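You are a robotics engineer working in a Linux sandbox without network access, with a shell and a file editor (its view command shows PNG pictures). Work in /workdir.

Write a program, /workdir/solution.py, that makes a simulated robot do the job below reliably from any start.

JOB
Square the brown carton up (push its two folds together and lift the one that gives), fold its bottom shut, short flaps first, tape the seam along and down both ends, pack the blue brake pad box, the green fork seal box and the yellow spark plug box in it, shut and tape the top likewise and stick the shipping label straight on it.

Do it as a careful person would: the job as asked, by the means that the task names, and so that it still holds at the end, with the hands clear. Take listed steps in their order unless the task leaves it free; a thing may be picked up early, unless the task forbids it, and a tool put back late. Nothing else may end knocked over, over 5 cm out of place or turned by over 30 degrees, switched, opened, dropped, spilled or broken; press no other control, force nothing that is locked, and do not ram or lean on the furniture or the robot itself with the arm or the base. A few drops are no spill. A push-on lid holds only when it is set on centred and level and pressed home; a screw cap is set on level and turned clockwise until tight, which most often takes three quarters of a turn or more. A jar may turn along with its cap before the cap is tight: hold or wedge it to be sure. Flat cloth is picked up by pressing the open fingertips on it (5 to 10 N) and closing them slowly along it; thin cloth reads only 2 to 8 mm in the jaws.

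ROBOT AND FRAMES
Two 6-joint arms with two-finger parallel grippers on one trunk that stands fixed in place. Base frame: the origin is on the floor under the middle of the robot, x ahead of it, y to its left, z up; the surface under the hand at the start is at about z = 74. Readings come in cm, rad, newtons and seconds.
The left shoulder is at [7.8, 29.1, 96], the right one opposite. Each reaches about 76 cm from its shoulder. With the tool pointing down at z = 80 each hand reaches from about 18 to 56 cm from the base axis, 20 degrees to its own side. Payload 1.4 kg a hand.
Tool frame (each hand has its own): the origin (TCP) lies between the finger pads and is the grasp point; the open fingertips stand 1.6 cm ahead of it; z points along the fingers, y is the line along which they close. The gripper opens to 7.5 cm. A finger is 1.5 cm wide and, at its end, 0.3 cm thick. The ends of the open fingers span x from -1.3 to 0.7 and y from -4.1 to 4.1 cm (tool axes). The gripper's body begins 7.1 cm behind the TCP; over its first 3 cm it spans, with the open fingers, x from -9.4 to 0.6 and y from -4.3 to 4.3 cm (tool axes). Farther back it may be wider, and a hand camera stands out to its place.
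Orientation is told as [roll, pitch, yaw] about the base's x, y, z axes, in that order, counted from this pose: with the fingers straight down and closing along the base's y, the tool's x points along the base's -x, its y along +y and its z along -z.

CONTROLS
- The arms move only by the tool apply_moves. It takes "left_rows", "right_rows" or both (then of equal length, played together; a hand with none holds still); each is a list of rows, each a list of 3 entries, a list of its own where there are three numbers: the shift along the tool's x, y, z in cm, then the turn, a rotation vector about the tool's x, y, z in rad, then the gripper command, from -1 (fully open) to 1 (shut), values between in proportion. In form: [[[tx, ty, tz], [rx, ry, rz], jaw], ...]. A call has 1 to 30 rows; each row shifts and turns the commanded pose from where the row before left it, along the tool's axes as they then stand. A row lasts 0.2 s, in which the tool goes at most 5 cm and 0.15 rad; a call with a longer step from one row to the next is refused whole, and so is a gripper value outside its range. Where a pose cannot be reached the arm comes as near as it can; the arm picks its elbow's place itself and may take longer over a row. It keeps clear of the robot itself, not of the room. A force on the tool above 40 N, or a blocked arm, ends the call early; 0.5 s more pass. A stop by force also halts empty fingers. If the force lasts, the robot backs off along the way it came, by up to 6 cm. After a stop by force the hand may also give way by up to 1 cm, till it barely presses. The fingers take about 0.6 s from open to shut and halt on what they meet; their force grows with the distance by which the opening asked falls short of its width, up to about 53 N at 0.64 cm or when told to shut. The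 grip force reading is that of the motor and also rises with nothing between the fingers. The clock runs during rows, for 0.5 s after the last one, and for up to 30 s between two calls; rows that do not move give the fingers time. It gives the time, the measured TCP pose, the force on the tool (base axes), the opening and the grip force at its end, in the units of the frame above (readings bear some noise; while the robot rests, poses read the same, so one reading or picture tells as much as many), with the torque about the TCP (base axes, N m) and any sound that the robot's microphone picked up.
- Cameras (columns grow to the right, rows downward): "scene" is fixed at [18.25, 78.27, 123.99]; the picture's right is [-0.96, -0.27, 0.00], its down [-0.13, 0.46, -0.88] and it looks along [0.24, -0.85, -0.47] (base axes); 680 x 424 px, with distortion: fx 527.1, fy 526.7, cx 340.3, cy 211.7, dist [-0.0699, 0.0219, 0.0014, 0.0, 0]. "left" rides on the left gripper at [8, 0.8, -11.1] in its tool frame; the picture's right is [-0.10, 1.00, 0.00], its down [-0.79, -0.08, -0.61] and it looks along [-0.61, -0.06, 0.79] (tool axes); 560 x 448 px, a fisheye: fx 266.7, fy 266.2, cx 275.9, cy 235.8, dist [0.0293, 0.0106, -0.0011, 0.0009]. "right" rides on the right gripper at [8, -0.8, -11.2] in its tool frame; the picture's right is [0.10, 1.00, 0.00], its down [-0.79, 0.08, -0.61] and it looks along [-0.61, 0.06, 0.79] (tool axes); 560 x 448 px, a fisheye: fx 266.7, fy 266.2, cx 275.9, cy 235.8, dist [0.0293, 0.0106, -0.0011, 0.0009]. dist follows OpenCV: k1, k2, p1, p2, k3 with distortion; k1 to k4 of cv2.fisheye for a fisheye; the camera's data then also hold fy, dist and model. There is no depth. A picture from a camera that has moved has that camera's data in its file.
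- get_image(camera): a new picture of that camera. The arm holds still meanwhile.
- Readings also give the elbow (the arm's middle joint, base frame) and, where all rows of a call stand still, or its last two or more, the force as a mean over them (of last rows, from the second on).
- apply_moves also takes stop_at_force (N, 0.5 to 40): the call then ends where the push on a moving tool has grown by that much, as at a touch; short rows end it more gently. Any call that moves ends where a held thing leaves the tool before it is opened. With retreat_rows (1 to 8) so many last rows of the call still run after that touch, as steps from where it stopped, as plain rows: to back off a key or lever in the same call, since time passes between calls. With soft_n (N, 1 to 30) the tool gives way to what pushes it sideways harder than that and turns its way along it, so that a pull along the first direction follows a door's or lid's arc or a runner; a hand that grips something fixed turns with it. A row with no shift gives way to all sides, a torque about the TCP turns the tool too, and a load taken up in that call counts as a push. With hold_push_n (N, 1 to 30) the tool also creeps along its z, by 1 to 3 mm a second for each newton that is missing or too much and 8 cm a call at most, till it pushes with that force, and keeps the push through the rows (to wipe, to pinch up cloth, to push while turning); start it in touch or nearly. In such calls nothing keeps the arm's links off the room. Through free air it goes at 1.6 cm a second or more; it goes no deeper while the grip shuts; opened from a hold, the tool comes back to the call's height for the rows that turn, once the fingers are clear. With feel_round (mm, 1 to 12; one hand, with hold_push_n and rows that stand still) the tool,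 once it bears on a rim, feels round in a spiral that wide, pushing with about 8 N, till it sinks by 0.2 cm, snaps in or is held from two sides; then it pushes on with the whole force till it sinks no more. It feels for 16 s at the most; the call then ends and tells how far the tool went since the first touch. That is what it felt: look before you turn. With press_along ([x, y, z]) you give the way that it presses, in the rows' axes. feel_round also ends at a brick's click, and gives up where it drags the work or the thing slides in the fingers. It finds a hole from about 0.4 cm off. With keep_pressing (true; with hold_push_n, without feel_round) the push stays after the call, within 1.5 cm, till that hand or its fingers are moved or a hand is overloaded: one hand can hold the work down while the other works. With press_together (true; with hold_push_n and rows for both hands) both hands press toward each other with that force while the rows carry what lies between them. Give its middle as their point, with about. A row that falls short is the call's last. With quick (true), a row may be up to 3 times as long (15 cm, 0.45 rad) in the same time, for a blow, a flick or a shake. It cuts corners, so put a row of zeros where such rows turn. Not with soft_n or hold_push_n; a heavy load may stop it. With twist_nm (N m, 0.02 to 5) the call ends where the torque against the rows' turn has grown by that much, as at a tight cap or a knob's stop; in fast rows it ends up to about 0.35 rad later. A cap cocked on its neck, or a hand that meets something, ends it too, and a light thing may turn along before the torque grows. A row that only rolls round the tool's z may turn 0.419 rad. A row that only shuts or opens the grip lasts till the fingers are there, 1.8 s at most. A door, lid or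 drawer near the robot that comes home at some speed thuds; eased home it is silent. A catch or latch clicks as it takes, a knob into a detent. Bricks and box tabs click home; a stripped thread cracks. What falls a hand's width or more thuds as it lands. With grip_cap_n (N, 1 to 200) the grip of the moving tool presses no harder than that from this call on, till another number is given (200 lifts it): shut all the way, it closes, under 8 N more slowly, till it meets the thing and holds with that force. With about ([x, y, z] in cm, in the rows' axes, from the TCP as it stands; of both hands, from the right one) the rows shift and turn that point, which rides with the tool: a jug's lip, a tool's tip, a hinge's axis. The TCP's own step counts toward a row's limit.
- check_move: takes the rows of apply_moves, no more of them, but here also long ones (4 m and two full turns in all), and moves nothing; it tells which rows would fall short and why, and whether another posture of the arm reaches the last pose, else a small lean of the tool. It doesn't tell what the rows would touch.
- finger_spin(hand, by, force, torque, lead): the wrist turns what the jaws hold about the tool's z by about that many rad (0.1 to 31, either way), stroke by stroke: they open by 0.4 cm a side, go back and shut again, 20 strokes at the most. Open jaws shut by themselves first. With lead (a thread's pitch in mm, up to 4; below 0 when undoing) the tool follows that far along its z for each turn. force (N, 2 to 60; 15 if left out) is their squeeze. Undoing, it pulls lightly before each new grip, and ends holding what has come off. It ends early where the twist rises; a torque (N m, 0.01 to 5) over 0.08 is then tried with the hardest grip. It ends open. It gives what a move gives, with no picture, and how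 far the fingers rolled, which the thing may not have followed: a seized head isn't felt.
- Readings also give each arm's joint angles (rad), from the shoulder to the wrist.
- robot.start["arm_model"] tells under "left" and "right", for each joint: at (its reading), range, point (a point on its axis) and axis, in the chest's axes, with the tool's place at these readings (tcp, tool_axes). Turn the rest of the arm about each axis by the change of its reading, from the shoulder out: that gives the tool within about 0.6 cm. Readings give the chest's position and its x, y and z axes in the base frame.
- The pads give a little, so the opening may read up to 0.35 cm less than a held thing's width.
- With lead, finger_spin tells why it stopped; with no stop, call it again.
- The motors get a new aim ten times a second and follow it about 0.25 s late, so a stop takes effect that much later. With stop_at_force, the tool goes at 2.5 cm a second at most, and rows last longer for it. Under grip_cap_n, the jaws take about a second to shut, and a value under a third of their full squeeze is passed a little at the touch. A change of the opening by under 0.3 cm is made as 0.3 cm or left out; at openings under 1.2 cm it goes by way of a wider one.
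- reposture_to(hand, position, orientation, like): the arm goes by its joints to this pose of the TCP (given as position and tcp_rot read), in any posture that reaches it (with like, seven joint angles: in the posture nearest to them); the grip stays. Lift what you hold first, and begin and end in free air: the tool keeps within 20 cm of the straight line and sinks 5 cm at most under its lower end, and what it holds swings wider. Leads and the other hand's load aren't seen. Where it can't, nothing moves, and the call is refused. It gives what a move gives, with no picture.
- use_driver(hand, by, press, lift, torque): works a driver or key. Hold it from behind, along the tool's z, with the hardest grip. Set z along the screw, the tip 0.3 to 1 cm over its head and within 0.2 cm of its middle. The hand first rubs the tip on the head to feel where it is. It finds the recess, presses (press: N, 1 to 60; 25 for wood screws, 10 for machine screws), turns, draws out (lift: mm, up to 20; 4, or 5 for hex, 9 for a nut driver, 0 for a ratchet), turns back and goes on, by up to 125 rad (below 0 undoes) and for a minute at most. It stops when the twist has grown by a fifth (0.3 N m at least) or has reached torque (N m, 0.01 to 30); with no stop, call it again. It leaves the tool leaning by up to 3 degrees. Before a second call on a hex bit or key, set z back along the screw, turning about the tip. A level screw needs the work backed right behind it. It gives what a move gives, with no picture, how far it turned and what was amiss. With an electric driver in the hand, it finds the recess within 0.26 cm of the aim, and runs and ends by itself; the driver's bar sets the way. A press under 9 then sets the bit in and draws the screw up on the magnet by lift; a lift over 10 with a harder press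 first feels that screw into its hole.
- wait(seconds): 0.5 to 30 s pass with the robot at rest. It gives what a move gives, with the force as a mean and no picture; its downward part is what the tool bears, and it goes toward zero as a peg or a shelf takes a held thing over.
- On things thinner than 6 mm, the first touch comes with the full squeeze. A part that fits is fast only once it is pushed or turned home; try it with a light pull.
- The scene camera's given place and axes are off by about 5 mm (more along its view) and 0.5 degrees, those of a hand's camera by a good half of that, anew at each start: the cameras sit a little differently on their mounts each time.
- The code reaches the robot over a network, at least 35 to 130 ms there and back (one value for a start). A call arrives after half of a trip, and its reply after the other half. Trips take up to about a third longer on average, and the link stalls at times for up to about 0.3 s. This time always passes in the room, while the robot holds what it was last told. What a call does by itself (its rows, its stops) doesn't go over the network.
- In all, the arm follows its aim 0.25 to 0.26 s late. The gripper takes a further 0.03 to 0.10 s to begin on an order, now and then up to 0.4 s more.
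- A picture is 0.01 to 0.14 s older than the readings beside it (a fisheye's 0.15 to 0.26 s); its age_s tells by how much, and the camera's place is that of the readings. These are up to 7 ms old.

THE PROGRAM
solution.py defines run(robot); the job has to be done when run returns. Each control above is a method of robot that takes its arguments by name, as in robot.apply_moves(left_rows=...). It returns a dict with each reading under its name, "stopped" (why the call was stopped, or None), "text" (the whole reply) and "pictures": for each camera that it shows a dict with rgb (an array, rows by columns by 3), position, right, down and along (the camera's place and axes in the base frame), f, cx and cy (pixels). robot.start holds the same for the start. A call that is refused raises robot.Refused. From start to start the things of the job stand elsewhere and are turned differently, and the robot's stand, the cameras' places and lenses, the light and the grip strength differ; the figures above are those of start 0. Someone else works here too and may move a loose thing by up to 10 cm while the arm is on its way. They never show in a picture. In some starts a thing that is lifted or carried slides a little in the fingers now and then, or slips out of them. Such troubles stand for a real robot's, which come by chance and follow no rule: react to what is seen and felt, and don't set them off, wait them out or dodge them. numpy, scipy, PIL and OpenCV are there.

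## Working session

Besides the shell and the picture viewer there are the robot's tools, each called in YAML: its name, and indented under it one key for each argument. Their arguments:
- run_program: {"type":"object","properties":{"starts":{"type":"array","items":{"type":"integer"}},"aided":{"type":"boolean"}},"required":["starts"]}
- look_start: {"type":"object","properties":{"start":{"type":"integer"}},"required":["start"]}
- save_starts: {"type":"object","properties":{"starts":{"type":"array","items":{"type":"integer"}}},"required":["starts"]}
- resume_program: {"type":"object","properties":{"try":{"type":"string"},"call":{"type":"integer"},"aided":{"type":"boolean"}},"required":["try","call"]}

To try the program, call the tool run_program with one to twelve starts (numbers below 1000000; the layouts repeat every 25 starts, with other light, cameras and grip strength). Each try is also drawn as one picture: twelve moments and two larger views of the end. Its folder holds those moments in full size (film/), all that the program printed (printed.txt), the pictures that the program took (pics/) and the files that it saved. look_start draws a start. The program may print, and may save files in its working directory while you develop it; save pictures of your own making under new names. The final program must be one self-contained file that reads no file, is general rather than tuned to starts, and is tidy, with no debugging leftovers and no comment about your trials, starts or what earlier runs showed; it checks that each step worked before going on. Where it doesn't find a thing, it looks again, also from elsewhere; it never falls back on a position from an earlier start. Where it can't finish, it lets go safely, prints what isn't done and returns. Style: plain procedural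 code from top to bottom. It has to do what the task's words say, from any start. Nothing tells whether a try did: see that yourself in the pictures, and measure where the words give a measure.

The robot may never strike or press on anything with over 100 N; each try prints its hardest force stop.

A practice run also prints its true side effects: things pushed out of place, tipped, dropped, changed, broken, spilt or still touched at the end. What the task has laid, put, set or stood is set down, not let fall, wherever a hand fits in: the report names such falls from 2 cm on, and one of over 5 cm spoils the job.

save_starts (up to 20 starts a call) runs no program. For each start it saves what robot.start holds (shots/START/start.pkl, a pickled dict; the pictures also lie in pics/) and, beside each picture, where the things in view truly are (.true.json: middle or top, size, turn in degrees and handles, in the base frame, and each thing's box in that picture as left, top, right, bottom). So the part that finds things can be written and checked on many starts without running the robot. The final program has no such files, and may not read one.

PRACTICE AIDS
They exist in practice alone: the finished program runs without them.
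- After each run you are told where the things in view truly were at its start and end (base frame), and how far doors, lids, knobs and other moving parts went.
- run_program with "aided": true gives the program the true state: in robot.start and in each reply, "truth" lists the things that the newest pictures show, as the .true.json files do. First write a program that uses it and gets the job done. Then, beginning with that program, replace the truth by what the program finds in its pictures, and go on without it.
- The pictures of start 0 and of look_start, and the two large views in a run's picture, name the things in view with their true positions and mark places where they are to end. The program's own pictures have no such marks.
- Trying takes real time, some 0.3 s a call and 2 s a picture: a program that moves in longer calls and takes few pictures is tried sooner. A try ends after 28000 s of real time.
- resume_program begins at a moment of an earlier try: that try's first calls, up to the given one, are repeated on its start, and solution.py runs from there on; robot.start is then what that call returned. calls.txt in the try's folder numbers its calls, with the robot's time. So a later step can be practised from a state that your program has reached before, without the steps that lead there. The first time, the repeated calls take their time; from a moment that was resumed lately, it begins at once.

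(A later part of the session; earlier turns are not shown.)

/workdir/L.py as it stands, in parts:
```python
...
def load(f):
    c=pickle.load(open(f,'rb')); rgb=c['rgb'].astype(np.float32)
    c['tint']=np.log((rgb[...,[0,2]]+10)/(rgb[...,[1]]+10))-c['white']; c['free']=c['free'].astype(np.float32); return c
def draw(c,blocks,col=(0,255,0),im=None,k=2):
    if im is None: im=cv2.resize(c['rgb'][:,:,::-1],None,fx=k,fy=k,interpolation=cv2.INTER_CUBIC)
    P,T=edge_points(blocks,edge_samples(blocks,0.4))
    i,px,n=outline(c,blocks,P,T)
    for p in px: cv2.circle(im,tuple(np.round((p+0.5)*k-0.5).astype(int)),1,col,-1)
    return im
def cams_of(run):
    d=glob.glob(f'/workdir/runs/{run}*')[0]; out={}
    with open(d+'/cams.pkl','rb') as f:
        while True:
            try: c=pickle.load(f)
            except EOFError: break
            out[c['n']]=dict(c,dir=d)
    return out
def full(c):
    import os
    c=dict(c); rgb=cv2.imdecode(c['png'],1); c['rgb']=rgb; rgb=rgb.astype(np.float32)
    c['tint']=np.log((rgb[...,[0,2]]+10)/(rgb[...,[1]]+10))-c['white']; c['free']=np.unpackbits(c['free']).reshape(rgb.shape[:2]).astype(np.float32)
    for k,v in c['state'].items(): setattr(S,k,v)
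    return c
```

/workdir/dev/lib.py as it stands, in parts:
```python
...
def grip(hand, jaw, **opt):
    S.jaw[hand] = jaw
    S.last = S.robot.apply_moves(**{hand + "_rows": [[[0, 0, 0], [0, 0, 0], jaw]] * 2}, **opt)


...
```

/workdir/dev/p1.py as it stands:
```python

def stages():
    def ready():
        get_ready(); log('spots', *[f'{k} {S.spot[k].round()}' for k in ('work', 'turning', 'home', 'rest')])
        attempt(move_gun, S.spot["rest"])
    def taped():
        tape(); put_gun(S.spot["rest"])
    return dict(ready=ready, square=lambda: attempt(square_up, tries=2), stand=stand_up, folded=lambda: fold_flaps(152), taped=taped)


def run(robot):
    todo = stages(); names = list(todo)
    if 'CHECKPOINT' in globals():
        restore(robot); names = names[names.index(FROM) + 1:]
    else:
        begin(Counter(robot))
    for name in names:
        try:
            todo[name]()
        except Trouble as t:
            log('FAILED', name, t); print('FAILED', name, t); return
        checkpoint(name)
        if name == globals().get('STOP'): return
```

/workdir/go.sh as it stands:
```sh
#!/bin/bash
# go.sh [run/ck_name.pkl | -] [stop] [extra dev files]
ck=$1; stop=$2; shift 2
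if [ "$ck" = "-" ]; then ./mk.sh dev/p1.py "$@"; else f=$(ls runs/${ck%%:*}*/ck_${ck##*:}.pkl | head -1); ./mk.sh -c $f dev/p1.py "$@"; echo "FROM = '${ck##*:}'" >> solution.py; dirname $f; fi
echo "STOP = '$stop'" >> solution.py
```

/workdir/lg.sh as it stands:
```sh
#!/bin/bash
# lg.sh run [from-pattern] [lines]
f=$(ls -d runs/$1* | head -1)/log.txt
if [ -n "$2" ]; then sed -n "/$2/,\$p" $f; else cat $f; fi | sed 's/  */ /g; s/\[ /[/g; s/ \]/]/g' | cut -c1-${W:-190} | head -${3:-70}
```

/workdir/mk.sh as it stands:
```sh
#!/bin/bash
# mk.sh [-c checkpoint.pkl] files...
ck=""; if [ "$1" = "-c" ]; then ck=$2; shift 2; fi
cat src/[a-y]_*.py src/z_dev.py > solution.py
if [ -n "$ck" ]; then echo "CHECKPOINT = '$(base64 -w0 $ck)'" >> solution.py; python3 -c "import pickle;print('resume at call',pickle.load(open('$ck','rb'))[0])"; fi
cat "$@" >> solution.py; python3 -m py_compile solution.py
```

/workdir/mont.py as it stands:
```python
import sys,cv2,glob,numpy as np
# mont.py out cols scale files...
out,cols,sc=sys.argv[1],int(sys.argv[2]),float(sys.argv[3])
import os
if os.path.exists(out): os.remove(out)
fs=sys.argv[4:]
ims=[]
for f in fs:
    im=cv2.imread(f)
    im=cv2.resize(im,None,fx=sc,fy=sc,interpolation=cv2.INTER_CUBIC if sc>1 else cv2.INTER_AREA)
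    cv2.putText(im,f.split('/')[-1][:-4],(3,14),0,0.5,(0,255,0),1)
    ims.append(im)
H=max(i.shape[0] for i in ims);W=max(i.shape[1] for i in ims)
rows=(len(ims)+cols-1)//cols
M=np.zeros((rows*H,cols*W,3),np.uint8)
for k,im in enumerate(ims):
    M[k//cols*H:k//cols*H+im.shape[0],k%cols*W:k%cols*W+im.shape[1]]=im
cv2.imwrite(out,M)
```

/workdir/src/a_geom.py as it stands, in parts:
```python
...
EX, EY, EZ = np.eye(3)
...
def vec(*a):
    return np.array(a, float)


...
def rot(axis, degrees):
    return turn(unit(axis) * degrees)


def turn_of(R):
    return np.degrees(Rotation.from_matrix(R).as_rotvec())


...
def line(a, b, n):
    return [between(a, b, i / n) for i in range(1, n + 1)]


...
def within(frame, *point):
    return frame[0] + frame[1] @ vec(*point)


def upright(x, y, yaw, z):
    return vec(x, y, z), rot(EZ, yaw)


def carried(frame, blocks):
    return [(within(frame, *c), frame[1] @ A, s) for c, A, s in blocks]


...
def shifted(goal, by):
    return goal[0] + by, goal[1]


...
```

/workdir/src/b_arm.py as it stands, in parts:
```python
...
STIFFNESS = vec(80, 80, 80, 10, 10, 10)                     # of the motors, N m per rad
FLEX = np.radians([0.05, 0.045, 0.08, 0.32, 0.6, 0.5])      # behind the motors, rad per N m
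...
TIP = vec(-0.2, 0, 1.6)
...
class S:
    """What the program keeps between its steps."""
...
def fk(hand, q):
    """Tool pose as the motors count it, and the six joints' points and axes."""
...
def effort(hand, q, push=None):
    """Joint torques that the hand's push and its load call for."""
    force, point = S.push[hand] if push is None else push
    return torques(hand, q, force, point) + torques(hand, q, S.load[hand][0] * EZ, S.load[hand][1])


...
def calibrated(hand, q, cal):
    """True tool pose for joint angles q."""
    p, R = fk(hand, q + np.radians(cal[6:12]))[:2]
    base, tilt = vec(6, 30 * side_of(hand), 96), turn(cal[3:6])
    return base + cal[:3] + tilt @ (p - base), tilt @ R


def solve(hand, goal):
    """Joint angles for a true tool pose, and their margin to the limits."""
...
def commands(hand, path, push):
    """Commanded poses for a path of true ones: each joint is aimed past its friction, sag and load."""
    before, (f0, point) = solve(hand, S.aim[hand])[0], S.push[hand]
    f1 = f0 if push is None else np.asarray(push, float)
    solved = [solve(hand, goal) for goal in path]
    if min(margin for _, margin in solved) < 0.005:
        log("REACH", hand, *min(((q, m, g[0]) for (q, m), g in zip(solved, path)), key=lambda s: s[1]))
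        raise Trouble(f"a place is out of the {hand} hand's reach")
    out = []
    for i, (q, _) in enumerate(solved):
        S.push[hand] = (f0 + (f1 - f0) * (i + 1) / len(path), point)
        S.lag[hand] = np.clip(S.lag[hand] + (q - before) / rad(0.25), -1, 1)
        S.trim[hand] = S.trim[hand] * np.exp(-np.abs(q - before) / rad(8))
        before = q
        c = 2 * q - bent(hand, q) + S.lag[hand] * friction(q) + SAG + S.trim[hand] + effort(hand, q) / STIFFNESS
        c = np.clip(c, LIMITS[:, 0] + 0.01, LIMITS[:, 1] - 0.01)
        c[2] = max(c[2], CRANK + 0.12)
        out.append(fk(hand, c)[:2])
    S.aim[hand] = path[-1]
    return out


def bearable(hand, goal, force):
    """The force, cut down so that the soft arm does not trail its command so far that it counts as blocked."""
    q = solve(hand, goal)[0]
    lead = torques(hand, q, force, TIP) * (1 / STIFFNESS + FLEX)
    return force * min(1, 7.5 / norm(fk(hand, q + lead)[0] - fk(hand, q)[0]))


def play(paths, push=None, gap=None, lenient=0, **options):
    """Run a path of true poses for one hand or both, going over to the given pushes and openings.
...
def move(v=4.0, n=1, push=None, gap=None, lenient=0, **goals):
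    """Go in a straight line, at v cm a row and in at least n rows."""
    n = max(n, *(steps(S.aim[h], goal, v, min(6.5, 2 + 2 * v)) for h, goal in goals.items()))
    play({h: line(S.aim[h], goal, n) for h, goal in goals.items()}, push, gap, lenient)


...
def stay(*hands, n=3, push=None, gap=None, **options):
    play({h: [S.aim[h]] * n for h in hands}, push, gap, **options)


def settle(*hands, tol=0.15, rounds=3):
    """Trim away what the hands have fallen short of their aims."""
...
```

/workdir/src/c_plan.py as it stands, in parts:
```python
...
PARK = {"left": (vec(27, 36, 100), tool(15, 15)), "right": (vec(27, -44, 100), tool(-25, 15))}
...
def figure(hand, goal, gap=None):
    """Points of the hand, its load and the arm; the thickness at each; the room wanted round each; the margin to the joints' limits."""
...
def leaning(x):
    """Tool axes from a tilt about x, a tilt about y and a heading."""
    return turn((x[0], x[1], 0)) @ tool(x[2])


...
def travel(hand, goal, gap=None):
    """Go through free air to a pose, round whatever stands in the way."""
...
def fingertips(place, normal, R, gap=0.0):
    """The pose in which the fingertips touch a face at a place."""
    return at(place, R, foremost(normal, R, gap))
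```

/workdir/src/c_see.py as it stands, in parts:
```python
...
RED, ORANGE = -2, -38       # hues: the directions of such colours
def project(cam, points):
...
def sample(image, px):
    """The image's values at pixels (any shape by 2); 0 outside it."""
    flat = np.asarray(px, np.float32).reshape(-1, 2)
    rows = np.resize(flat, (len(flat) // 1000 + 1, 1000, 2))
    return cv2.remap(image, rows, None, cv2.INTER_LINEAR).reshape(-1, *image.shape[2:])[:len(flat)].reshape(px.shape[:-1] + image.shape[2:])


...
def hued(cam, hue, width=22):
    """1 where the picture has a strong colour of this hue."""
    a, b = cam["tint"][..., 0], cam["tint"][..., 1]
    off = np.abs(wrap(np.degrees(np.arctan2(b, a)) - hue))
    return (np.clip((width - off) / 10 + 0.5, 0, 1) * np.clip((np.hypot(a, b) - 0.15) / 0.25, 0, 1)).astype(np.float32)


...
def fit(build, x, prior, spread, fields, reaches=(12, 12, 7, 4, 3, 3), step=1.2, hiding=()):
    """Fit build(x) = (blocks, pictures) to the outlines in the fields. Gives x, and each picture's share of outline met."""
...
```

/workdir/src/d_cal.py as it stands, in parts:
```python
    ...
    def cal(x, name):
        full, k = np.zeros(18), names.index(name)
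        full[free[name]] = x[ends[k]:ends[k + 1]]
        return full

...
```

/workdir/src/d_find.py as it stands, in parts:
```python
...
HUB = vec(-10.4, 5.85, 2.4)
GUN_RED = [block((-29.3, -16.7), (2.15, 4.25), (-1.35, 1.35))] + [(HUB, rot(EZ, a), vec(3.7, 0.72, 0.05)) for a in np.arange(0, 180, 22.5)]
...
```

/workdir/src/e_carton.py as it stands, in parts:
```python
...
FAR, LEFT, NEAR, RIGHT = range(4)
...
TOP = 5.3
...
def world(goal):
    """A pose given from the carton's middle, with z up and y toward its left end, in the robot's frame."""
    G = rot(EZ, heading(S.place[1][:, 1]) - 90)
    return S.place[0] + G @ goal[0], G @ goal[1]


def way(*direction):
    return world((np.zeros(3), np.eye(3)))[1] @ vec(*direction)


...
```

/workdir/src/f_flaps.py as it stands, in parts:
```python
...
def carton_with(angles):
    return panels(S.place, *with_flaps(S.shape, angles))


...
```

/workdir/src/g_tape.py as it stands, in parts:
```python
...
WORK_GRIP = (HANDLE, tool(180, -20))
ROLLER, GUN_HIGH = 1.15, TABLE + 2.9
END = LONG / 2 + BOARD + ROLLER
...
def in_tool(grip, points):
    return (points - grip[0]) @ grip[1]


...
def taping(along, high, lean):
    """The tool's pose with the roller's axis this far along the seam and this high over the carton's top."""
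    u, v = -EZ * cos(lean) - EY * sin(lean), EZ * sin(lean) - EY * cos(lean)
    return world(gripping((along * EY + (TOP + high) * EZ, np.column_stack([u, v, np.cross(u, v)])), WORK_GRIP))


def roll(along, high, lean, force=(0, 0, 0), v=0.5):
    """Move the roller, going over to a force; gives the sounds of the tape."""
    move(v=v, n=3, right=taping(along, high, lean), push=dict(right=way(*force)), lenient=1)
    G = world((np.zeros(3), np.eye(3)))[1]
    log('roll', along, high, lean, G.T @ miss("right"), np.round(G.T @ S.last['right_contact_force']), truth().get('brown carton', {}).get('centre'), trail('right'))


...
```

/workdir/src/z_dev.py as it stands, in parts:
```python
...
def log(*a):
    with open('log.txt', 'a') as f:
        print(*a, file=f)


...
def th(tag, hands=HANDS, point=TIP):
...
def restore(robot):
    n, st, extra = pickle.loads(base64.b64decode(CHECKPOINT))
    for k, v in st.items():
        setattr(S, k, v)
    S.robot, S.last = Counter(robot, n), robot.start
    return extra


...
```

resume_program:
  try: "069_start1"
  call: 353
  aided: true

```text
start 1: the program ran to its end; ended at 780 s after 80 calls; force stops 0; side effects: pc gun is still touched; picture: runs/075_start1/film.png
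truly, at the start (base frame, cm): brown carton middle [48.0, -12.0, 74.2], turned -90.0 degrees; blue brake pad box middle [46.6, 25.2, 75.8], turned -9.0 degrees; brown carton inside top [43.5, -12.0, 81.8], turned -90.0 degrees; green fork seal box middle [43.9, 10.5, 75.7], turned -10.0 degrees; yellow spark plug box middle [45.8, 17.7, 75.7], turned -8.0 degrees; shipping label middle [59.9, 13.0, 81.5], turned -90.0 degrees; brown carton left bottom flap middle [39.5, -8.5, 74.8], turned to 0.0 degrees (shut 90.0, open 0.0); brown carton front bottom flap middle [39.1, -12.0, 74.2], turned to 0.0 degrees (shut 90.0, open 0.0); brown carton left wall middle [48.0, -8.5, 74.8], turned to 2.0 degrees (shut 90.0, open 0.0); brown carton back bottom flap middle [39.1, -27.0, 75.1], turned to 0.0 degrees (shut 90.0, open 0.0); brown carton right bottom flap middle [39.5, -30.5, 74.4], turned to -0.0 degrees (shut 90.0, open 0.0); brown carton back wall middle [48.0, -27.0, 75.1], turned to 178.0 degrees (shut 90.0, open 0.0); brown carton left top flap middle [56.5, -8.5, 74.8], turned to 0.0 degrees (shut 90.0, open 0.0); brown carton front top flap middle [56.9, -12.0, 74.2], turned to 0.0 degrees (shut 90.0, open 0.0); brown carton right wall middle [48.0, -30.5, 74.4], turned to 2.0 degrees (shut 90.0, open 0.0); brown carton back top flap middle [56.9, -27.0, 75.1], turned to 0.0 degrees (shut 90.0, open 0.0)
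truly, at the end (base frame, cm): brown carton middle [39.2, -26.2, 86.6], turned -52.0 degrees; blue brake pad box middle [46.6, 25.2, 75.8], turned -9.0 degrees; green fork seal box middle [43.9, 10.5, 75.7], turned -10.0 degrees; shipping label middle [59.9, 13.0, 81.5], turned -90.0 degrees; brown carton left wall middle [38.5, -12.9, 86.6], turned to 87.4 degrees (shut 90.0, open 0.0); brown carton left bottom flap middle [40.7, -16.0, 91.1], turned to 94.1 degrees (shut 90.0, open 0.0); brown carton left top flap middle [38.5, -12.9, 78.2], turned to -0.0 degrees (shut 90.0, open 0.0); red tape gun middle [62.9, -43.7, 102.6], turned -7.0 degrees; brown carton back wall middle [51.7, -17.2, 86.6], turned to 92.6 degrees (shut 90.0, open 0.0); brown carton back bottom flap middle [49.5, -18.9, 94.3], turned to 46.9 degrees (shut 90.0, open 0.0); brown carton front bottom flap middle [41.4, -24.4, 94.3], turned to 47.5 degrees (shut 90.0, open 0.0); brown carton back top flap middle [51.6, -17.2, 77.8], turned to 0.6 degrees (shut 90.0, open 0.0); brown carton front top flap middle [39.2, -26.1, 77.8], turned to 0.6 degrees (shut 90.0, open 0.0); brown carton right bottom flap middle [50.1, -27.4, 91.1], turned to 93.2 degrees (shut 90.0, open 0.0); brown carton right wall middle [52.3, -30.5, 86.6], turned to 87.4 degrees (shut 90.0, open 0.0); brown carton right top flap middle [52.3, -30.5, 78.2], turned to -0.0 degrees (shut 90.0, open 0.0)
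truly, parts that move: brown carton left bottom flap turns from 90 (shut) to 0 (open) degrees: 0 at the start, 0 to 94.2 on the way, 94.1 at the end; brown carton front bottom flap turns from 90 (shut) to 0 (open) degrees: 0 at the start, 0 to 47.7 on the way, 47.5 at the end; brown carton left wall turns from 90 (shut) to 0 (open) degrees: 2 at the start, 2 to 88.5 on the way, 87.4 at the end; brown carton back bottom flap turns from 90 (shut) to 0 (open) degrees: 0 at the start, 0 to 47.2 on the way, 46.9 at the end; brown carton right bottom flap turns from 90 (shut) to 0 (open) degrees: -0 at the start, -0 to 93.3 on the way, 93.2 at the end; brown carton back wall turns from 90 (shut) to 0 (open) degrees: 178 at the start, 91.5 to 178 on the way, 92.6 at the end; brown carton left top flap turns from 90 (shut) to 0 (open) degrees: 0 at the start, 0 to 0 on the way, -0 at the end; brown carton front top flap turns from 90 (shut) to 0 (open) degrees: 0 at the start, 0 to 0.7 on the way, 0.6 at the end
```

```bash
cd /workdir; W=160 ./lg.sh 075 "gun #" 60
```

```text
(no output)
```

```bash
cd /workdir; W=160 ./lg.sh 075 "" 60 | tail -n +3
```

```text
gun again [-0.2 0.11 0.49] 0.8658536585365854
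gun #372 [40.4, -25.4, 86.6] -55.0 90 bb=47 fb=48 lb=94 rb=93 ft=1 lw=88 R[37. -63.5 78.4] e[0.1 -0.3 0.1] F[0 -1 -5] g2.2 d3.9/6
f 0 high -5.8 R [0.15 0.04 0.16] [2. -5. -3.] L [0.05 -0.05 -0.03] [-0. 4. 2.] [40.3, -25.4, 86.6]
f 2 high -5.8 R [0.22 0.24 0.16] [2. -5. -4.] L [-0.02 -0.04 -0.06] [-1. 3. 1.] [40.2, -25.3, 86.6]
f 2 high -1.5 R [0.11 0.25 0.04] [-1. -1. -7.] L [-0.03 -0.04 -0.09] [0. 4. 2.] [40.3, -25.2, 86.7]
f 0 high -1.5 R [-0.26 0.28 0.13] [-2. 5. -7.] L [-0.04 -0.06 -0.05] [0. 3. 0.] [40.3, -25.2, 86.6]
f 0 high -5.8 R [0.26 0.23 0.2] [3. -5. -2.] L [-0.06 -0.1 -0.07] [0. 2. 1.] [40.3, -25.3, 86.6]
f 3 high -5.8 R [0.15 0.17 0.03] [3. -5. -4.] L [-0.09 -0.08 -0.15] [0. 5. 1.] [40.3, -25.3, 86.6]
f 3 high -1.5 R [0.03 0.35 0.02] [-1. -1. -7.] L [-0.1 -0.09 -0.15] [-0. 6. 1.] [40.3, -25.3, 87.2]
f 0 high -1.5 R [-0.28 0.4 0.25] [-1. 4. -7.] L [-0.1 -0.12 -0.08] [-0. 2. 0.] [40.3, -25.3, 86.6]
f 0 high -5.8 R [0.4 0.19 0.07] [2. -4. -3.] L [-0.1 -0.15 -0.09] [-0. 1. 1.] [40.3, -25.3, 86.6]
f 4 high -5.8 R [0.39 0.05 0.12] [2. -7. -4.] L [-0.09 -0.11 -0.14] [-0. 5. 1.] [40.3, -25.3, 86.6]
 !! 406 ['2.1/4', '4.4/8'] heard: rip, rip
f 4 high -1.5 R [-0.01 0.43 -0.2] [-1. -4. -6.] L [-0.1 -0.09 -0.19] [-0. 6. 1.] [40.0, -25.4, 87.7]
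f 0 high -1.5 R [-0.3 0.45 0.09] [-3. 4. -7.] L [-0.13 -0.14 -0.13] [1. 1. 0.] [40.0, -25.5, 86.6]
 !! 408 ['0.6/1', '2.7/7'] heard: snap
f 0 high -5.8 R [0.24 0.18 0.2] [2. -5. -3.] L [-0.15 -0.16 -0.14] [0. 1. 1.] [40.1, -25.5, 86.6]
f 5 high -5.8 R [0.24 0.05 0.17] [1. -8. -3.] L [-0.1 -0.07 -0.24] [1. 5. 1.] [40.0, -25.5, 86.6]
 !! 414 ['2.7/5', '4.9/11'] heard: rip
f 5 high -1.5 R [-0. 0.36 -0.15] [-0. -5. -5.] L [-0.08 -0.07 -0.25] [1. 5. 0.] [39.8, -25.6, 87.9]
f 0 high -1.5 R [-0.36 0.61 0.] [-2. 4. -7.] L [-0.1 -0.15 -0.16] [0. 0. 0.] [39.8, -25.7, 86.6]
 !! 416 ['0.6/1', '2.8/6'] heard: snap
f 0 high -5.8 R [0.35 0.11 0.18] [1. -5. -2.] L [-0.09 -0.17 -0.16] [0. 2. 1.] [39.8, -25.7, 86.6]
f 6.5 high -5.8 R [0.22 -0.03 0.05] [3. -9. -2.] L [-0.11 -0.09 -0.29] [0. 7. 0.] [39.8, -25.7, 86.6]
f 6.5 high -1.5 R [-0.1 0.38 -0.21] [0. -5. -6.] L [-0.12 -0.08 -0.34] [0. 8. 1.] [39.4, -25.8, 88.1]
f 0 high -1.5 R [-0.32 0.47 0.13] [-3. 4. -6.] L [-0.04 -0.16 -0.22] [1. 1. 1.] [39.5, -26.0, 86.6]
f 0 high -5.8 R [0.43 0.14 0.29] [1. -3. -3.] L [-0.04 -0.15 -0.27] [1. 1. 1.] [39.5, -26.0, 86.6]
f 8 high -5.8 R [0.28 0.11 0.25] [2. -10. -2.] L [-0.11 -0.04 -0.41] [0. 8. 0.] [39.5, -25.9, 86.6]
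f 8 high -1.5 R [0. 0.67 -0.09] [-1. -6. -6.] L [-0.11 -0.05 -0.41] [-0. 8. -0.] [39.1, -25.9, 88.3]
f 0 high -1.5 R [-0.2 0.58 0.22] [-2. 4. -6.] L [-0.04 -0.16 -0.29] [-1. 0. 1.] [39.2, -26.2, 86.6]
```

```bash
cd /workdir; python3 mont.py /tmp/m.png 3 0.9 runs/075_start1/p_held.png runs/075_start1/p_helds.png runs/075_start1/p_a.png
```

```text
(no output)
```

View /tmp/m.png

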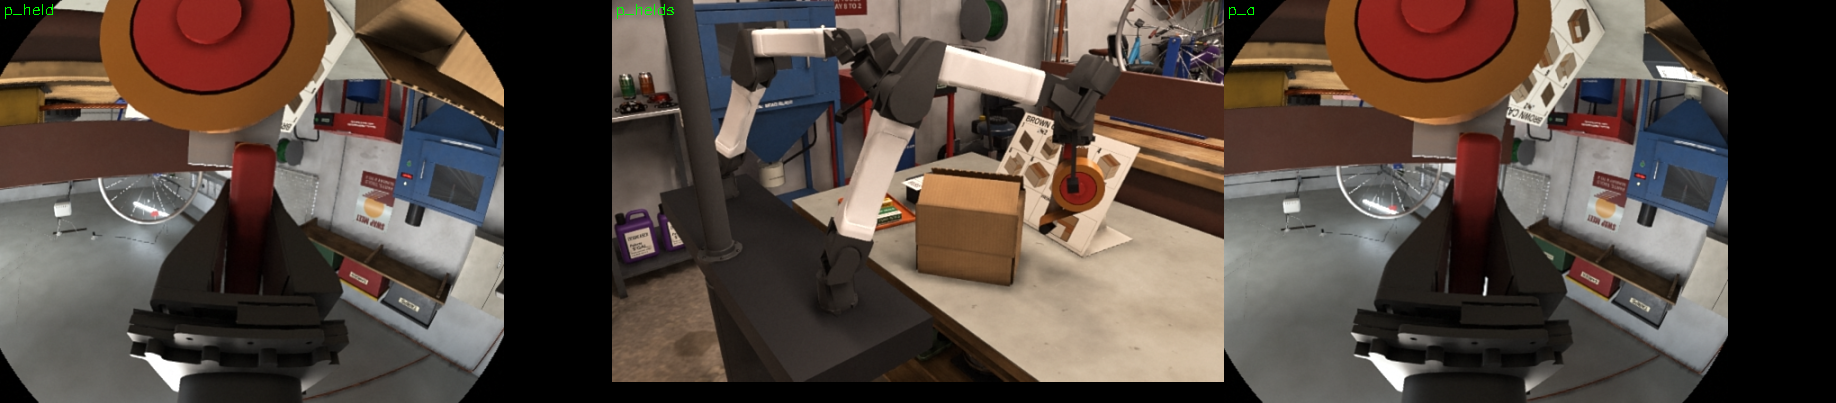

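```bash
cd /workdir; cat > t9.py <<'EOF'
from L import *
C=cams_of('075')
print([(n,c['name']) for n,c in C.items()])
ns=[n for n,c in C.items() if c['name']=='right']
ims=[]
for n in ns[1:3]:
    c=full(C[n]); x=vec(55.3,-56.7,29.1)
    g=upright(*x,GUN_HIGH)
    for z in (2.4,-2.4):
        u,v=np.meshgrid(np.arange(-18,6,0.04),np.arange(12,-4,-0.04))
        P=g[0]+np.stack([u,v,np.full_like(u,z)],-1)@g[1].T
        im=sample(c['rgb'][:,:,::-1].copy(),project(c,P.reshape(-1,3)).reshape(*u.shape,2)).copy()
        for a in range(-18,6,2):
            cv2.line(im,(int((a+18)/.04),0),(int((a+18)/.04),400),(0,255,0) if a==0 else (90,160,90),1)
        for b in range(-4,12,2):
            cv2.line(im,(0,int((12-b)/.04)),(600,int((12-b)/.04)),(0,255,0) if b==0 else (90,160,90),1)
        ims.append(im)
cv2.imwrite('/tmp/m.png',np.vstack([np.hstack(ims[:2]),np.hstack(ims[2:])]))
EOF
python3 t9.py
```

```text
[(357, 'scene'), (358, 'left'), (359, 'right'), (362, 'right'), (366, 'right'), (373, 'right'), (377, 'right'), (378, 'scene'), (433, 'right')]
```

View /tmp/m.png

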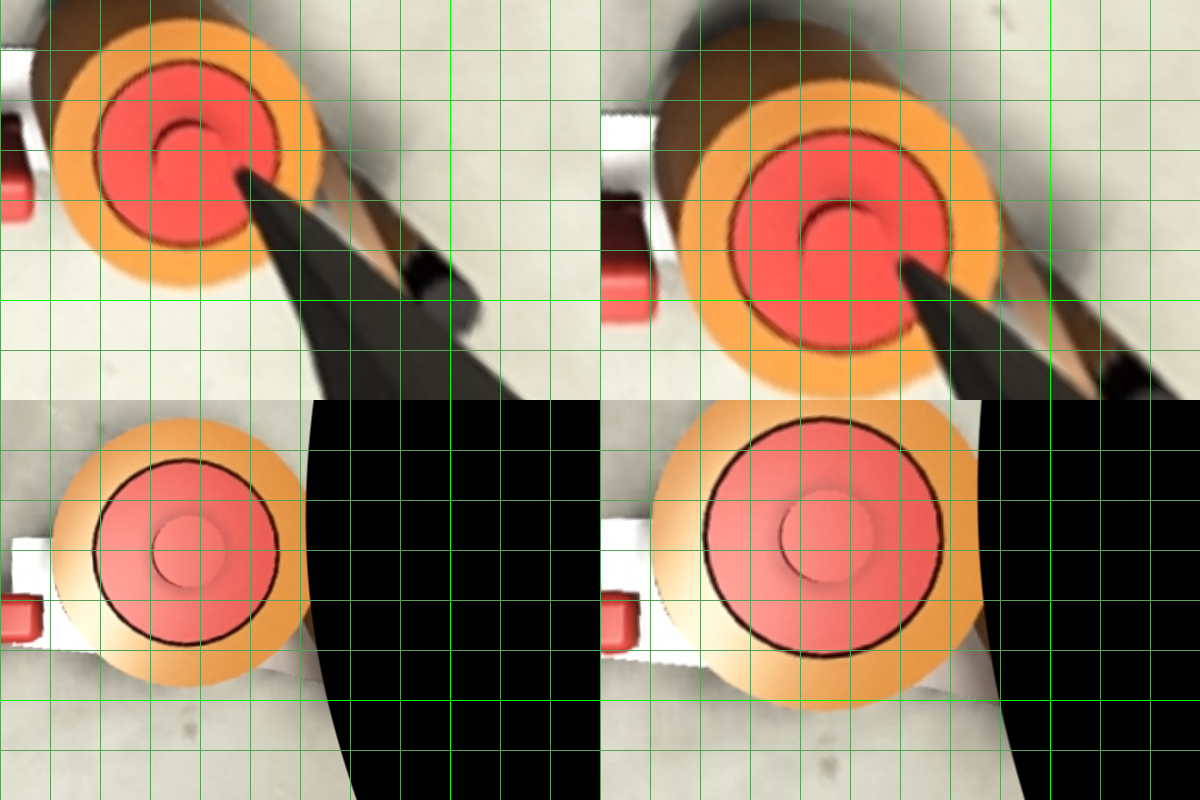

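```bash
cd /workdir; python3 - <<'EOF'
s=open('src/b_arm.py').read()
s=s.replace('''    f1 = f0 if push is None else np.asarray(push, float)
''','''    forces = push if np.ndim(push) == 2 else np.linspace(f0, f0 if push is None else push, len(path) + 1)[1:]
''')
s=s.replace('''    for i, (q, _) in enumerate(solved):
        S.push[hand] = (f0 + (f1 - f0) * (i + 1) / len(path), point)
''','''    for (q, _), force in zip(solved, forces):
        S.push[hand] = (force, point)
''')
open('src/b_arm.py','w').write(s)
EOF
cat > dev/e36.py <<'EOF'

def run(robot):
    restore(robot)
    roll(-END - 1, -5.8, 0); settle('right')
    roll(-END, -5.8, 0)
    for N in (14, 18):
        keys = vec(0, 3, 6, 8, 17, 19, 22, 23)
        ts = np.arange(1, 24)
        n = np.interp(ts, keys, (8, N, N, N, N, N, 8, 8)); f = np.interp(ts, keys, (0, 0, 6, 6, 6, 0, 0, 0)); high = np.interp(ts, keys, (-5.8, -5.8, -5.8, -5.8, -1.5, -1.5, -1.5, -1.5))
        t0 = S.last['time']
        play(dict(left=[S.aim['left']] * len(ts), right=[taping(-END, h, 0) for h in high]), dict(left=-n[:, None] * EZ, right=f[:, None] * way(0, 1, 0)))
        th('N%d' % N); log('took', S.last['time'] - t0)
        roll(-END - 10, -3, 0, v=1.5)
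        roll(-END - 1, -5.8, 0, v=1.5); settle('right')
        roll(-END, -5.8, 0)
EOF
./go.sh 072:pressed x dev/e36.py
```

```text
resume at call 393
runs/072_start1
```

resume_program:
  try: "072_start1"
  call: 393
  aided: true

```text
start 1: the program ran to its end; ended at 736 s after 15 calls; force stops 0; side effects: pc carton back bottom is still touched; pc carton front bottom is still touched; pc gun is still touched; picture: runs/076_start1/film.png
truly, at the start (base frame, cm): brown carton middle [48.0, -12.0, 74.2], turned -90.0 degrees; blue brake pad box middle [46.6, 25.2, 75.8], turned -9.0 degrees; brown carton inside top [43.5, -12.0, 81.8], turned -90.0 degrees; green fork seal box middle [43.9, 10.5, 75.7], turned -10.0 degrees; yellow spark plug box middle [45.8, 17.7, 75.7], turned -8.0 degrees; shipping label middle [59.9, 13.0, 81.5], turned -90.0 degrees; brown carton left bottom flap middle [39.5, -8.5, 74.8], turned to 0.0 degrees (shut 90.0, open 0.0); brown carton front bottom flap middle [39.1, -12.0, 74.2], turned to 0.0 degrees (shut 90.0, open 0.0); brown carton left wall middle [48.0, -8.5, 74.8], turned to 2.0 degrees (shut 90.0, open 0.0); brown carton back bottom flap middle [39.1, -27.0, 75.1], turned to 0.0 degrees (shut 90.0, open 0.0); brown carton right bottom flap middle [39.5, -30.5, 74.4], turned to -0.0 degrees (shut 90.0, open 0.0); brown carton back wall middle [48.0, -27.0, 75.1], turned to 178.0 degrees (shut 90.0, open 0.0); brown carton left top flap middle [56.5, -8.5, 74.8], turned to 0.0 degrees (shut 90.0, open 0.0); brown carton front top flap middle [56.9, -12.0, 74.2], turned to 0.0 degrees (shut 90.0, open 0.0); brown carton right wall middle [48.0, -30.5, 74.4], turned to 2.0 degrees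 (shut 90.0, open 0.0); brown carton back top flap middle [56.9, -27.0, 75.1], turned to 0.0 degrees (shut 90.0, open 0.0)
truly, at the end (base frame, cm): brown carton middle [40.4, -25.4, 86.6], turned -55.0 degrees; blue brake pad box middle [46.6, 25.2, 75.8], turned -9.0 degrees; brown carton inside top [46.7, -20.9, 91.1], turned -55.0 degrees; green fork seal box middle [43.9, 10.5, 75.7], turned -10.0 degrees; yellow spark plug box middle [45.8, 17.7, 75.7], turned -8.0 degrees; shipping label middle [59.9, 13.0, 81.5], turned -90.0 degrees; brown carton left bottom flap middle [42.5, -15.1, 91.0], turned to 94.2 degrees (shut 90.0, open 0.0); brown carton back bottom flap middle [50.0, -19.0, 91.7], turned to 90.5 degrees (shut 90.0, open 0.0); brown carton front bottom flap middle [43.5, -23.2, 91.7], turned to 90.5 degrees (shut 90.0, open 0.0); red tape gun middle [56.9, -35.7, 100.4], turned 28.0 degrees; brown carton left wall middle [40.4, -11.9, 86.6], turned to 88.7 degrees (shut 90.0, open 0.0); brown carton back wall middle [53.2, -16.8, 86.6], turned to 91.3 degrees (shut 90.0, open 0.0); brown carton right bottom flap middle [51.1, -27.0, 91.1], turned to 93.3 degrees (shut 90.0, open 0.0); brown carton left top flap middle [40.4, -11.9, 78.1], turned to -0.0 degrees (shut 90.0, open 0.0); brown carton back top flap middle [53.1, -16.8, 77.8], turned to 0.8 degrees (shut 90.0, open 0.0); brown carton right wall middle [53.2, -30.2, 86.6], turned to 88.7 degrees (shut 90.0, open 0.0)
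truly, parts that move: brown carton left bottom flap turns from 90 (shut) to 0 (open) degrees: 0 at the start, 0 to 94.2 on the way, 94.2 at the end; brown carton front bottom flap turns from 90 (shut) to 0 (open) degrees: 0 at the start, 0 to 90.5 on the way, 90.5 at the end; brown carton left wall turns from 90 (shut) to 0 (open) degrees: 2 at the start, 2 to 88.7 on the way, 88.7 at the end; brown carton back bottom flap turns from 90 (shut) to 0 (open) degrees: 0 at the start, 0 to 90.5 on the way, 90.5 at the end; brown carton right bottom flap turns from 90 (shut) to 0 (open) degrees: -0 at the start, -0 to 93.3 on the way, 93.3 at the end; brown carton back wall turns from 90 (shut) to 0 (open) degrees: 178 at the start, 91.3 to 178 on the way, 91.3 at the end; brown carton left top flap turns from 90 (shut) to 0 (open) degrees: 0 at the start, 0 to 0 on the way, -0 at the end; brown carton front top flap turns from 90 (shut) to 0 (open) degrees: 0 at the start, 0 to 0.7 on the way, 0.7 at the end
```

```bash
cd /workdir; W=230 ./lg.sh 076 "" 60
```

```text
roll -13.5 -5.8 0 [0.09 0.35 0.22] [2. -4. -3.] [40.5, -25.4, 86.6] 4.2/9
roll -12.5 -5.8 0 [0.27 0.16 0.09] [3. -4. -2.] [40.5, -25.4, 86.6] 4.1/9
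 !! 397 ['8.6/15', '4.2/8'] heard: rip, rip
N14 #397 [40.4, -25.4, 86.6] -55.0 90 bb=90 fb=90 lb=94 rb=93 bt=1 ft=1 lw=89 L[44.2 -17.6 92.4] e[0.5 -0.3 0.5] F[-2 0 9] g4.5 d8.6/15 R[56.8 -33.8 109.5] e[-0.1 0.2 -0.1] F[0 -1 -6] g2.2 d4.2/8
took 5.600000000000023
 !! 398 ['8.6/15', '2.7/6'] heard: snap
roll -22.5 -3 0 [-0.02 -0.28 0.02] [-3. 7. -9.] [40.4, -25.4, 86.6] 2.7/6
roll -13.5 -5.8 0 [-0.04 0.76 -0.05] [2. -4. -3.] [40.4, -25.4, 86.6] 4.3/9
roll -12.5 -5.8 0 [0.3 -0.03 0.15] [2. -5. -2.] [40.4, -25.4, 86.6] 4.1/8
 !! 402 ['8.6/15', '4.1/8'] heard: rip, rip
N18 #402 [40.4, -25.4, 86.6] -55.0 90 bb=90 fb=90 lb=94 rb=93 bt=1 ft=1 lw=89 L[44.4 -17.6 92.4] e[0.7 -0.3 0.5] F[-1 2 8] g4.5 d8.6/15 R[56.9 -33.8 109.5] e[0. 0.2 -0.] F[-1 0 -7] g2.2 d4.1/8
took 5.600000000000023
 !! 403 ['8.6/15', '2.7/6'] heard: snap
roll -22.5 -3 0 [-0.17 -0.4 0.07] [-3. 6. -8.] [40.4, -25.4, 86.6] 2.7/6
roll -13.5 -5.8 0 [0.01 0.54 0.02] [3. -4. -2.] [40.4, -25.4, 86.6] 4.2/9
roll -12.5 -5.8 0 [0.14 0.17 -0.06] [3. -4. -2.] [40.4, -25.4, 86.6] 4.2/9
```

```bash
cd /workdir; cat > t9.py <<'EOF'
from L import *
n,st,_=pickle.load(open('runs/071_start1/ck_top.pkl','rb'))
for k,v in st.items(): setattr(S,k,v)
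S.last={'left_finger_gap':0,'right_finger_gap':2.2}
x=vec(-65.03,-6.43,-40.14,4.87,4.02)
hold=fingertips(world((vec(x[3], x[4], TOP), np.eye(3)))[0], EZ, leaning(x))
def led(hand,goal,force,point=TIP):
    q=solve(hand,goal)[0]
    return calibrated(hand,q+effort(hand,q,(force,point))*(1/STIFFNESS+FLEX),S.cal[hand])
f=bearable('left',hold,-13*EZ); print(f, np.degrees(solve('left',hold)[0]))
held=S.held['right']; pt=in_tool(WORK_GRIP,np.zeros(3))
for a in ((10.3,ROLLER+.6,45),(END+.6,ROLLER+.6,45),(END+.6,-1,45),(END,-5.8,45)):
    out=[]
    for L_,R_ in ((hold,taping(*a)),(led('left',hold,f),led('right',taping(*a),0*EZ,pt))):
        S.held['right']=held[:0]
        A=figure('left',L_,0); B=figure('right',R_,2.2)
        D=cdist(A[0],B[0])-A[1][:,None]-B[1]; i,j=np.unravel_index(D.argmin(),D.shape)
        out+= [round(D.min(),1), ((A[0][i]-L_[0])@L_[1]).round(0), A[1][i], ((B[0][j]-R_[0])@R_[1]).round(0), B[1][j]]
    print(a,*out)
EOF
python3 t9.py
```

```text
[-0.   -0.   -8.05] [34.67 52.35 63.33 10.77 46.58 16.66]
(10.3, 1.75, 45) 6.0 [ -0.  -8. -26.] 4.0 [-1.  1.  2.] 0.0 6.9 [  1.  -9. -29.] 4.0 [-1.  1.  2.] 0.0
(13.1, 1.75, 45) 5.2 [  1. -10. -29.] 4.0 [-1.  1.  2.] 0.0 5.5 [  3. -10. -31.] 4.0 [-1.  1.  2.] 0.0
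(13.1, -1, 45) 5.8 [ -0.  -8. -26.] 4.0 [-1. -1.  2.] 0.0 4.9 [  1.  -9. -29.] 4.0 [-1.  1.  2.] 0.0
(12.5, -5.8, 45) 7.5 [ -2.  -6. -24.] 4.0 [-1. -1.  2.] 0.0 5.3 [ -0.  -7. -27.] 4.0 [-1.  1.  2.] 0.0
```

```bash
cd /workdir; cat > dev/e37.py <<'EOF'

def run(robot):
    restore(robot)
    stay('left', push=dict(left=np.zeros(3)))
    move(v=1, left=shifted(S.aim['left'], way(0, 4, 8)))
    S.room['carton'] = carton_with({FAR: 47, NEAR: 47})
    S.place = shifted(S.place, 9 * EZ)
    held = S.held['right']
    travel('left', PARK['left'])
    travel('right', taping(0, ROLLER + 2, 0))
    def rel(a, b):
        return [(a[1].T @ (b[0] - a[0])).tolist(), np.radians(turn_of(a[1].T @ b[1])).tolist(), 1]
    for x in (vec(-65.03, -6.43, -40.14, 4.87, 4.02), vec(-65, 5, -40, 5.5, 8), vec(-55, -20, -90, 5.5, 8)):
        hold = fingertips(world((vec(x[3], x[4], TOP), np.eye(3)))[0], EZ, leaning(x))
        try: travel('left', hold, 0)
        except Trouble as t: log(t); continue
        for high, lean, d in ((1, 45, (1, 0, 0)), (-5.8, 45, (1, 0, 0)), (-2, 45, (0, 1, 0)), (-2, 35, (1, 0, 0))):
            goals = [shifted(taping(END, high, lean), way(*d) * k) for k in range(-4, 14)]
            cmds = [fk('right', solve('right', g)[0])[:2] for g in goals]
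            rows = [rel(a, b) for a, b in zip([S.cmd['right']] + cmds, cmds)]
            text = S.robot.check_move(right_rows=rows)['text']
            m = re.search(r'row (\d+)[^\n]{0,70}', text)
            k = int(m.group(1)) - 1 if m else len(goals) - 1
            S.held['right'] = held[:0]
            A, B = figure('left', hold, 0), figure('right', goals[k], 2.2)
            D = cdist(A[0], B[0]) - A[1][:, None] - B[1]; i, j = np.unravel_index(D.argmin(), D.shape)
            S.held['right'] = held; G = figure('right', goals[k], 2.2)
            log(x.round(), high, lean, d, 'shift', k - 4, 'mine %.1f' % D.min(), ((A[0][i] - hold[0]) @ hold[1]).round(0), A[1][i], ((B[0][j] - goals[k][0]) @ goals[k][1]).round(0), B[1][j], 'with gun %.1f' % (cdist(A[0], G[0]) - A[1][:, None] - G[1]).min(), m.group(0)[:60] if m else text[:60])
EOF
./go.sh 072:pressed x dev/e37.py
```

```text
resume at call 393
runs/072_start1
```

resume_program:
  try: "072_start1"
  call: 393
  aided: true

```text
start 1: the program ran to its end; ended at 730 s after 19 calls; force stops 0; side effects: pc gun is still touched; picture: runs/077_start1/film.png
truly, at the start (base frame, cm): brown carton middle [48.0, -12.0, 74.2], turned -90.0 degrees; blue brake pad box middle [46.6, 25.2, 75.8], turned -9.0 degrees; brown carton inside top [43.5, -12.0, 81.8], turned -90.0 degrees; green fork seal box middle [43.9, 10.5, 75.7], turned -10.0 degrees; yellow spark plug box middle [45.8, 17.7, 75.7], turned -8.0 degrees; shipping label middle [59.9, 13.0, 81.5], turned -90.0 degrees; brown carton left bottom flap middle [39.5, -8.5, 74.8], turned to 0.0 degrees (shut 90.0, open 0.0); brown carton front bottom flap middle [39.1, -12.0, 74.2], turned to 0.0 degrees (shut 90.0, open 0.0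); brown carton left wall middle [48.0, -8.5, 74.8], turned to 2.0 degrees (shut 90.0, open 0.0); brown carton back bottom flap middle [39.1, -27.0, 75.1], turned to 0.0 degrees (shut 90.0, open 0.0); brown carton right bottom flap middle [39.5, -30.5, 74.4], turned to -0.0 degrees (shut 90.0, open 0.0); brown carton back wall middle [48.0, -27.0, 75.1], turned to 178.0 degrees (shut 90.0, open 0.0); brown carton left top flap middle [56.5, -8.5, 74.8], turned to 0.0 degrees (shut 90.0, open 0.0); brown carton front top flap middle [56.9, -12.0, 74.2], turned to 0.0 degrees (shut 90.0, open 0.0); brown carton right wall middle [48.0, -30.5, 74.4], turned to 2.0 degrees (shut 90.0, open 0.0); brown carton back top flap middle [56.9, -27.0, 75.1], turned to 0.0 degrees (shut 90.0, open 0.0)
truly, at the end (base frame, cm): brown carton middle [40.2, -25.0, 86.6], turned -54.0 degrees; blue brake pad box middle [46.6, 25.2, 75.8], turned -9.0 degrees; green fork seal box middle [43.9, 10.5, 75.7], turned -10.0 degrees; yellow spark plug box middle [45.8, 17.7, 75.7], turned -8.0 degrees; shipping label middle [59.9, 13.0, 81.5], turned -90.0 degrees; red tape gun middle [49.5, -25.7, 118.3], turned 73.0 degrees; brown carton back bottom flap middle [50.5, -17.9, 94.3], turned to 48.0 degrees (shut 90.0, open 0.0); brown carton left bottom flap middle [42.1, -14.7, 91.0], turned to 94.1 degrees (shut 90.0, open 0.0); brown carton front bottom flap middle [42.5, -23.3, 94.2], turned to 48.5 degrees (shut 90.0, open 0.0); brown carton left wall middle [39.9, -11.5, 86.6], turned to 88.5 degrees (shut 90.0, open 0.0); brown carton back wall middle [52.8, -16.2, 86.6], turned to 91.5 degrees (shut 90.0, open 0.0); brown carton right bottom flap middle [50.9, -26.5, 91.1], turned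 to 93.2 degrees (shut 90.0, open 0.0); brown carton left top flap middle [39.9, -11.5, 78.2], turned to -0.0 degrees (shut 90.0, open 0.0); brown carton right wall middle [53.1, -29.6, 86.6], turned to 88.5 degrees (shut 90.0, open 0.0); brown carton back top flap middle [52.8, -16.3, 77.8], turned to 0.9 degrees (shut 90.0, open 0.0); brown carton front top flap middle [40.2, -24.9, 77.8], turned to 0.8 degrees (shut 90.0, open 0.0)
truly, parts that move: brown carton left bottom flap turns from 90 (shut) to 0 (open) degrees: 0 at the start, 0 to 94.2 on the way, 94.1 at the end; brown carton front bottom flap turns from 90 (shut) to 0 (open) degrees: 0 at the start, 0 to 85 on the way, 48.5 at the end; brown carton left wall turns from 90 (shut) to 0 (open) degrees: 2 at the start, 2 to 88.7 on the way, 88.5 at the end; brown carton back bottom flap turns from 90 (shut) to 0 (open) degrees: 0 at the start, 0 to 84.1 on the way, 48 at the end; brown carton right bottom flap turns from 90 (shut) to 0 (open) degrees: -0 at the start, -0 to 93.3 on the way, 93.2 at the end; brown carton back wall turns from 90 (shut) to 0 (open) degrees: 178 at the start, 91.3 to 178 on the way, 91.5 at the end; brown carton left top flap turns from 90 (shut) to 0 (open) degrees: 0 at the start, 0 to 0 on the way, -0 at the end; brown carton front top flap turns from 90 (shut) to 0 (open) degrees: 0 at the start, 0 to 0.8 on the way, 0.8 at the end
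```

```bash
cd /workdir; W=230 ./lg.sh 077 "" 60
```

```text
[-65. -6. -40. 5. 4.] 1 45 (1, 0, 0) shift 6 mine -0.2 [1. -7. -26.] 4.0 [-1. 1. 2.] 0.0 with gun -0.2 row 11, 12, 13, 14, 15, 16, 17, 18 (row 11: the arm would me
[-65. -6. -40. 5. 4.] -5.8 45 (1, 0, 0) shift 6 mine 1.5 [9. -12. -33.] 4.0 [-9. 6. -7.] 0.0 with gun -2.4 row 11, 12, 13, 14, 15, 16, 17, 18 (row 11: the arm would me
[-65. -6. -40. 5. 4.] -2 45 (0, 1, 0) shift 5 mine 4.0 [5. -9. -30.] 4.0 [-1. 1. 2.] 0.0 with gun 0.9 row 10, 11, 12, 13, 14, 15, 16, 17, 18 (row 10: the arm woul
[-65. -6. -40. 5. 4.] -2 35 (1, 0, 0) shift 6 mine 0.7 [-1. -6. -24.] 4.0 [-1. 1. 2.] 0.0 with gun 0.4 row 11, 12, 13, 14, 15, 16, 17, 18 (row 11: the arm would me
[-65. 5. -40. 6. 8.] 1 45 (1, 0, 0) shift 10 mine -0.9 [2. -8. -24.] 4.0 [-1. 1. 2.] 0.0 with gun -0.9 row 15, 16, 17, 18 (row 15: the arm would meet the other arm
[-65. 5. -40. 6. 8.] -5.8 45 (1, 0, 0) shift 9 mine 0.7 [12. -13. -29.] 4.0 [-9. 6. -7.] 0.0 with gun -2.5 row 14, 15, 16, 17, 18 (row 14: the arm would meet the other
[-65. 5. -40. 6. 8.] -2 45 (0, 1, 0) shift 10 mine 4.3 [12. -13. -29.] 4.0 [-1. 1. 2.] 0.0 with gun 2.5 row 15, 16, 17, 18 (row 15: the arm would meet the other arm
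[-65. 5. -40. 6. 8.] -2 35 (1, 0, 0) shift 10 mine 0.1 [-0. -7. -22.] 4.0 [-1. 1. 2.] 0.0 with gun 0.0 row 15, 16, 17, 18 (row 15: the arm would meet the other arm
[-55. -20. -90. 6. 8.] 1 45 (1, 0, 0) shift 0 mine 1.0 [-6. -2. -23.] 4.0 [-1. 1. 2.] 0.0 with gun 0.4 row 5, 6, 7, 8, 9, 10, 11, 12, 13, 14, 15, 16, 17, 18 (row 5
[-55. -20. -90. 6. 8.] -5.8 45 (1, 0, 0) shift 3 mine 0.1 [-5. -1. -20.] 4.0 [-3. -2. -0.] 0.0 with gun -2.9 row 8, 9, 10, 11, 12, 13, 14, 15, 16, 17, 18 (row 8: the arm
[-55. -20. -90. 6. 8.] -2 45 (0, 1, 0) shift 10 mine 0.6 [-5. -7. -31.] 4.0 [-3. -2. -1.] 0.0 with gun -2.3 row 15, 16, 17, 18 (row 15: the arm would meet the other arm
[-55. -20. -90. 6. 8.] -2 35 (1, 0, 0) shift 2 mine -0.4 [-5. -1. -20.] 4.0 [-1. 1. 2.] 0.0 with gun -0.5 row 7, 8, 9, 10, 11, 12, 13, 14, 15, 16, 17, 18 (row 7: the 
```

```bash
cd /workdir; cat > t9.py <<'EOF'
from L import *
ims=[]
for run in ('071','072','075'):
    C=cams_of(run)
    for n,m in C.items():
        if m['name']!='right' or m['state']['thing']['right']!='gun': continue
        c=full(m); p,R=m['hand']['right']; grip=WORK_GRIP
        def gunpose(x):
            Q=R@grip[1].T@rot(EY,x[2])@rot(EZ,x[4])
            return p-Q@(grip[0]+vec(x[0],x[3],x[1])),Q
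        x,sh=fit(lambda x:(carried(gunpose(x),GUN_RED),[c]),np.zeros(5),np.zeros(5),(0.7,0.7,5,0.1,1),[hued(c,RED,17)],(25,15,8,5,3,3),0.4)
        g=gunpose(x); g0=gunpose(0*x)
        print(run,n,x,sh,'hub',(within(g,*HUB)-within(g0,*HUB))@g0[1],'roller',(g[0]-g0[0])@g0[1])
        ims.append(draw(c,carried(g,GUN_RED),k=1)[:330,80:480])
ims=ims[-6:]
cv2.imwrite('/tmp/m.png',np.vstack([np.hstack(ims[:3]),np.hstack(ims[3:6])]))
EOF
python3 t9.py
```

```text
071 374 [-0.05  0.59 -4.26  0.02  0.13] [0.94] hub [-0.12  0.    0.08] roller [0.04 0.02 0.86]
071 384 [-0.12  0.18 -2.77 -0.01  0.7 ] [0.86] hub [-0.04  0.12  0.26] roller [0.14 0.25 0.77]
071 390 [-0.17  0.25 -2.98 -0.01  0.8 ] [0.83] hub [0.01 0.14 0.23] roller [0.2  0.28 0.78]
072 375 [-0.3   0.76 -4.73  0.07 -0.08] [0.93] hub [ 0.14 -0.09  0.01] roller [ 0.29 -0.1   0.87]
072 387 [-0.16  0.43 -2.95  0.03  0.81] [0.84] hub [0.01 0.11 0.04] roller [0.2  0.25 0.58]
072 393 [-0.17  0.47 -3.3   0.02  0.84] [0.83] hub [0.   0.12 0.06] roller [0.21 0.27 0.67]
075 373 [-0.32  0.87 -4.64  0.09 -0.01] [0.9] hub [ 0.16 -0.09 -0.11] roller [ 0.32 -0.09  0.74]
075 377 [-0.18  0.54 -3.04  0.    0.86] [0.85] hub [ 0.02  0.14 -0.05] roller [0.22 0.29 0.51]
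075 433 [-0.82  0.83 -4.48  0.07  1.1 ] [0.71] hub [ 0.62  0.12 -0.06] roller [0.88 0.32 0.76]
```

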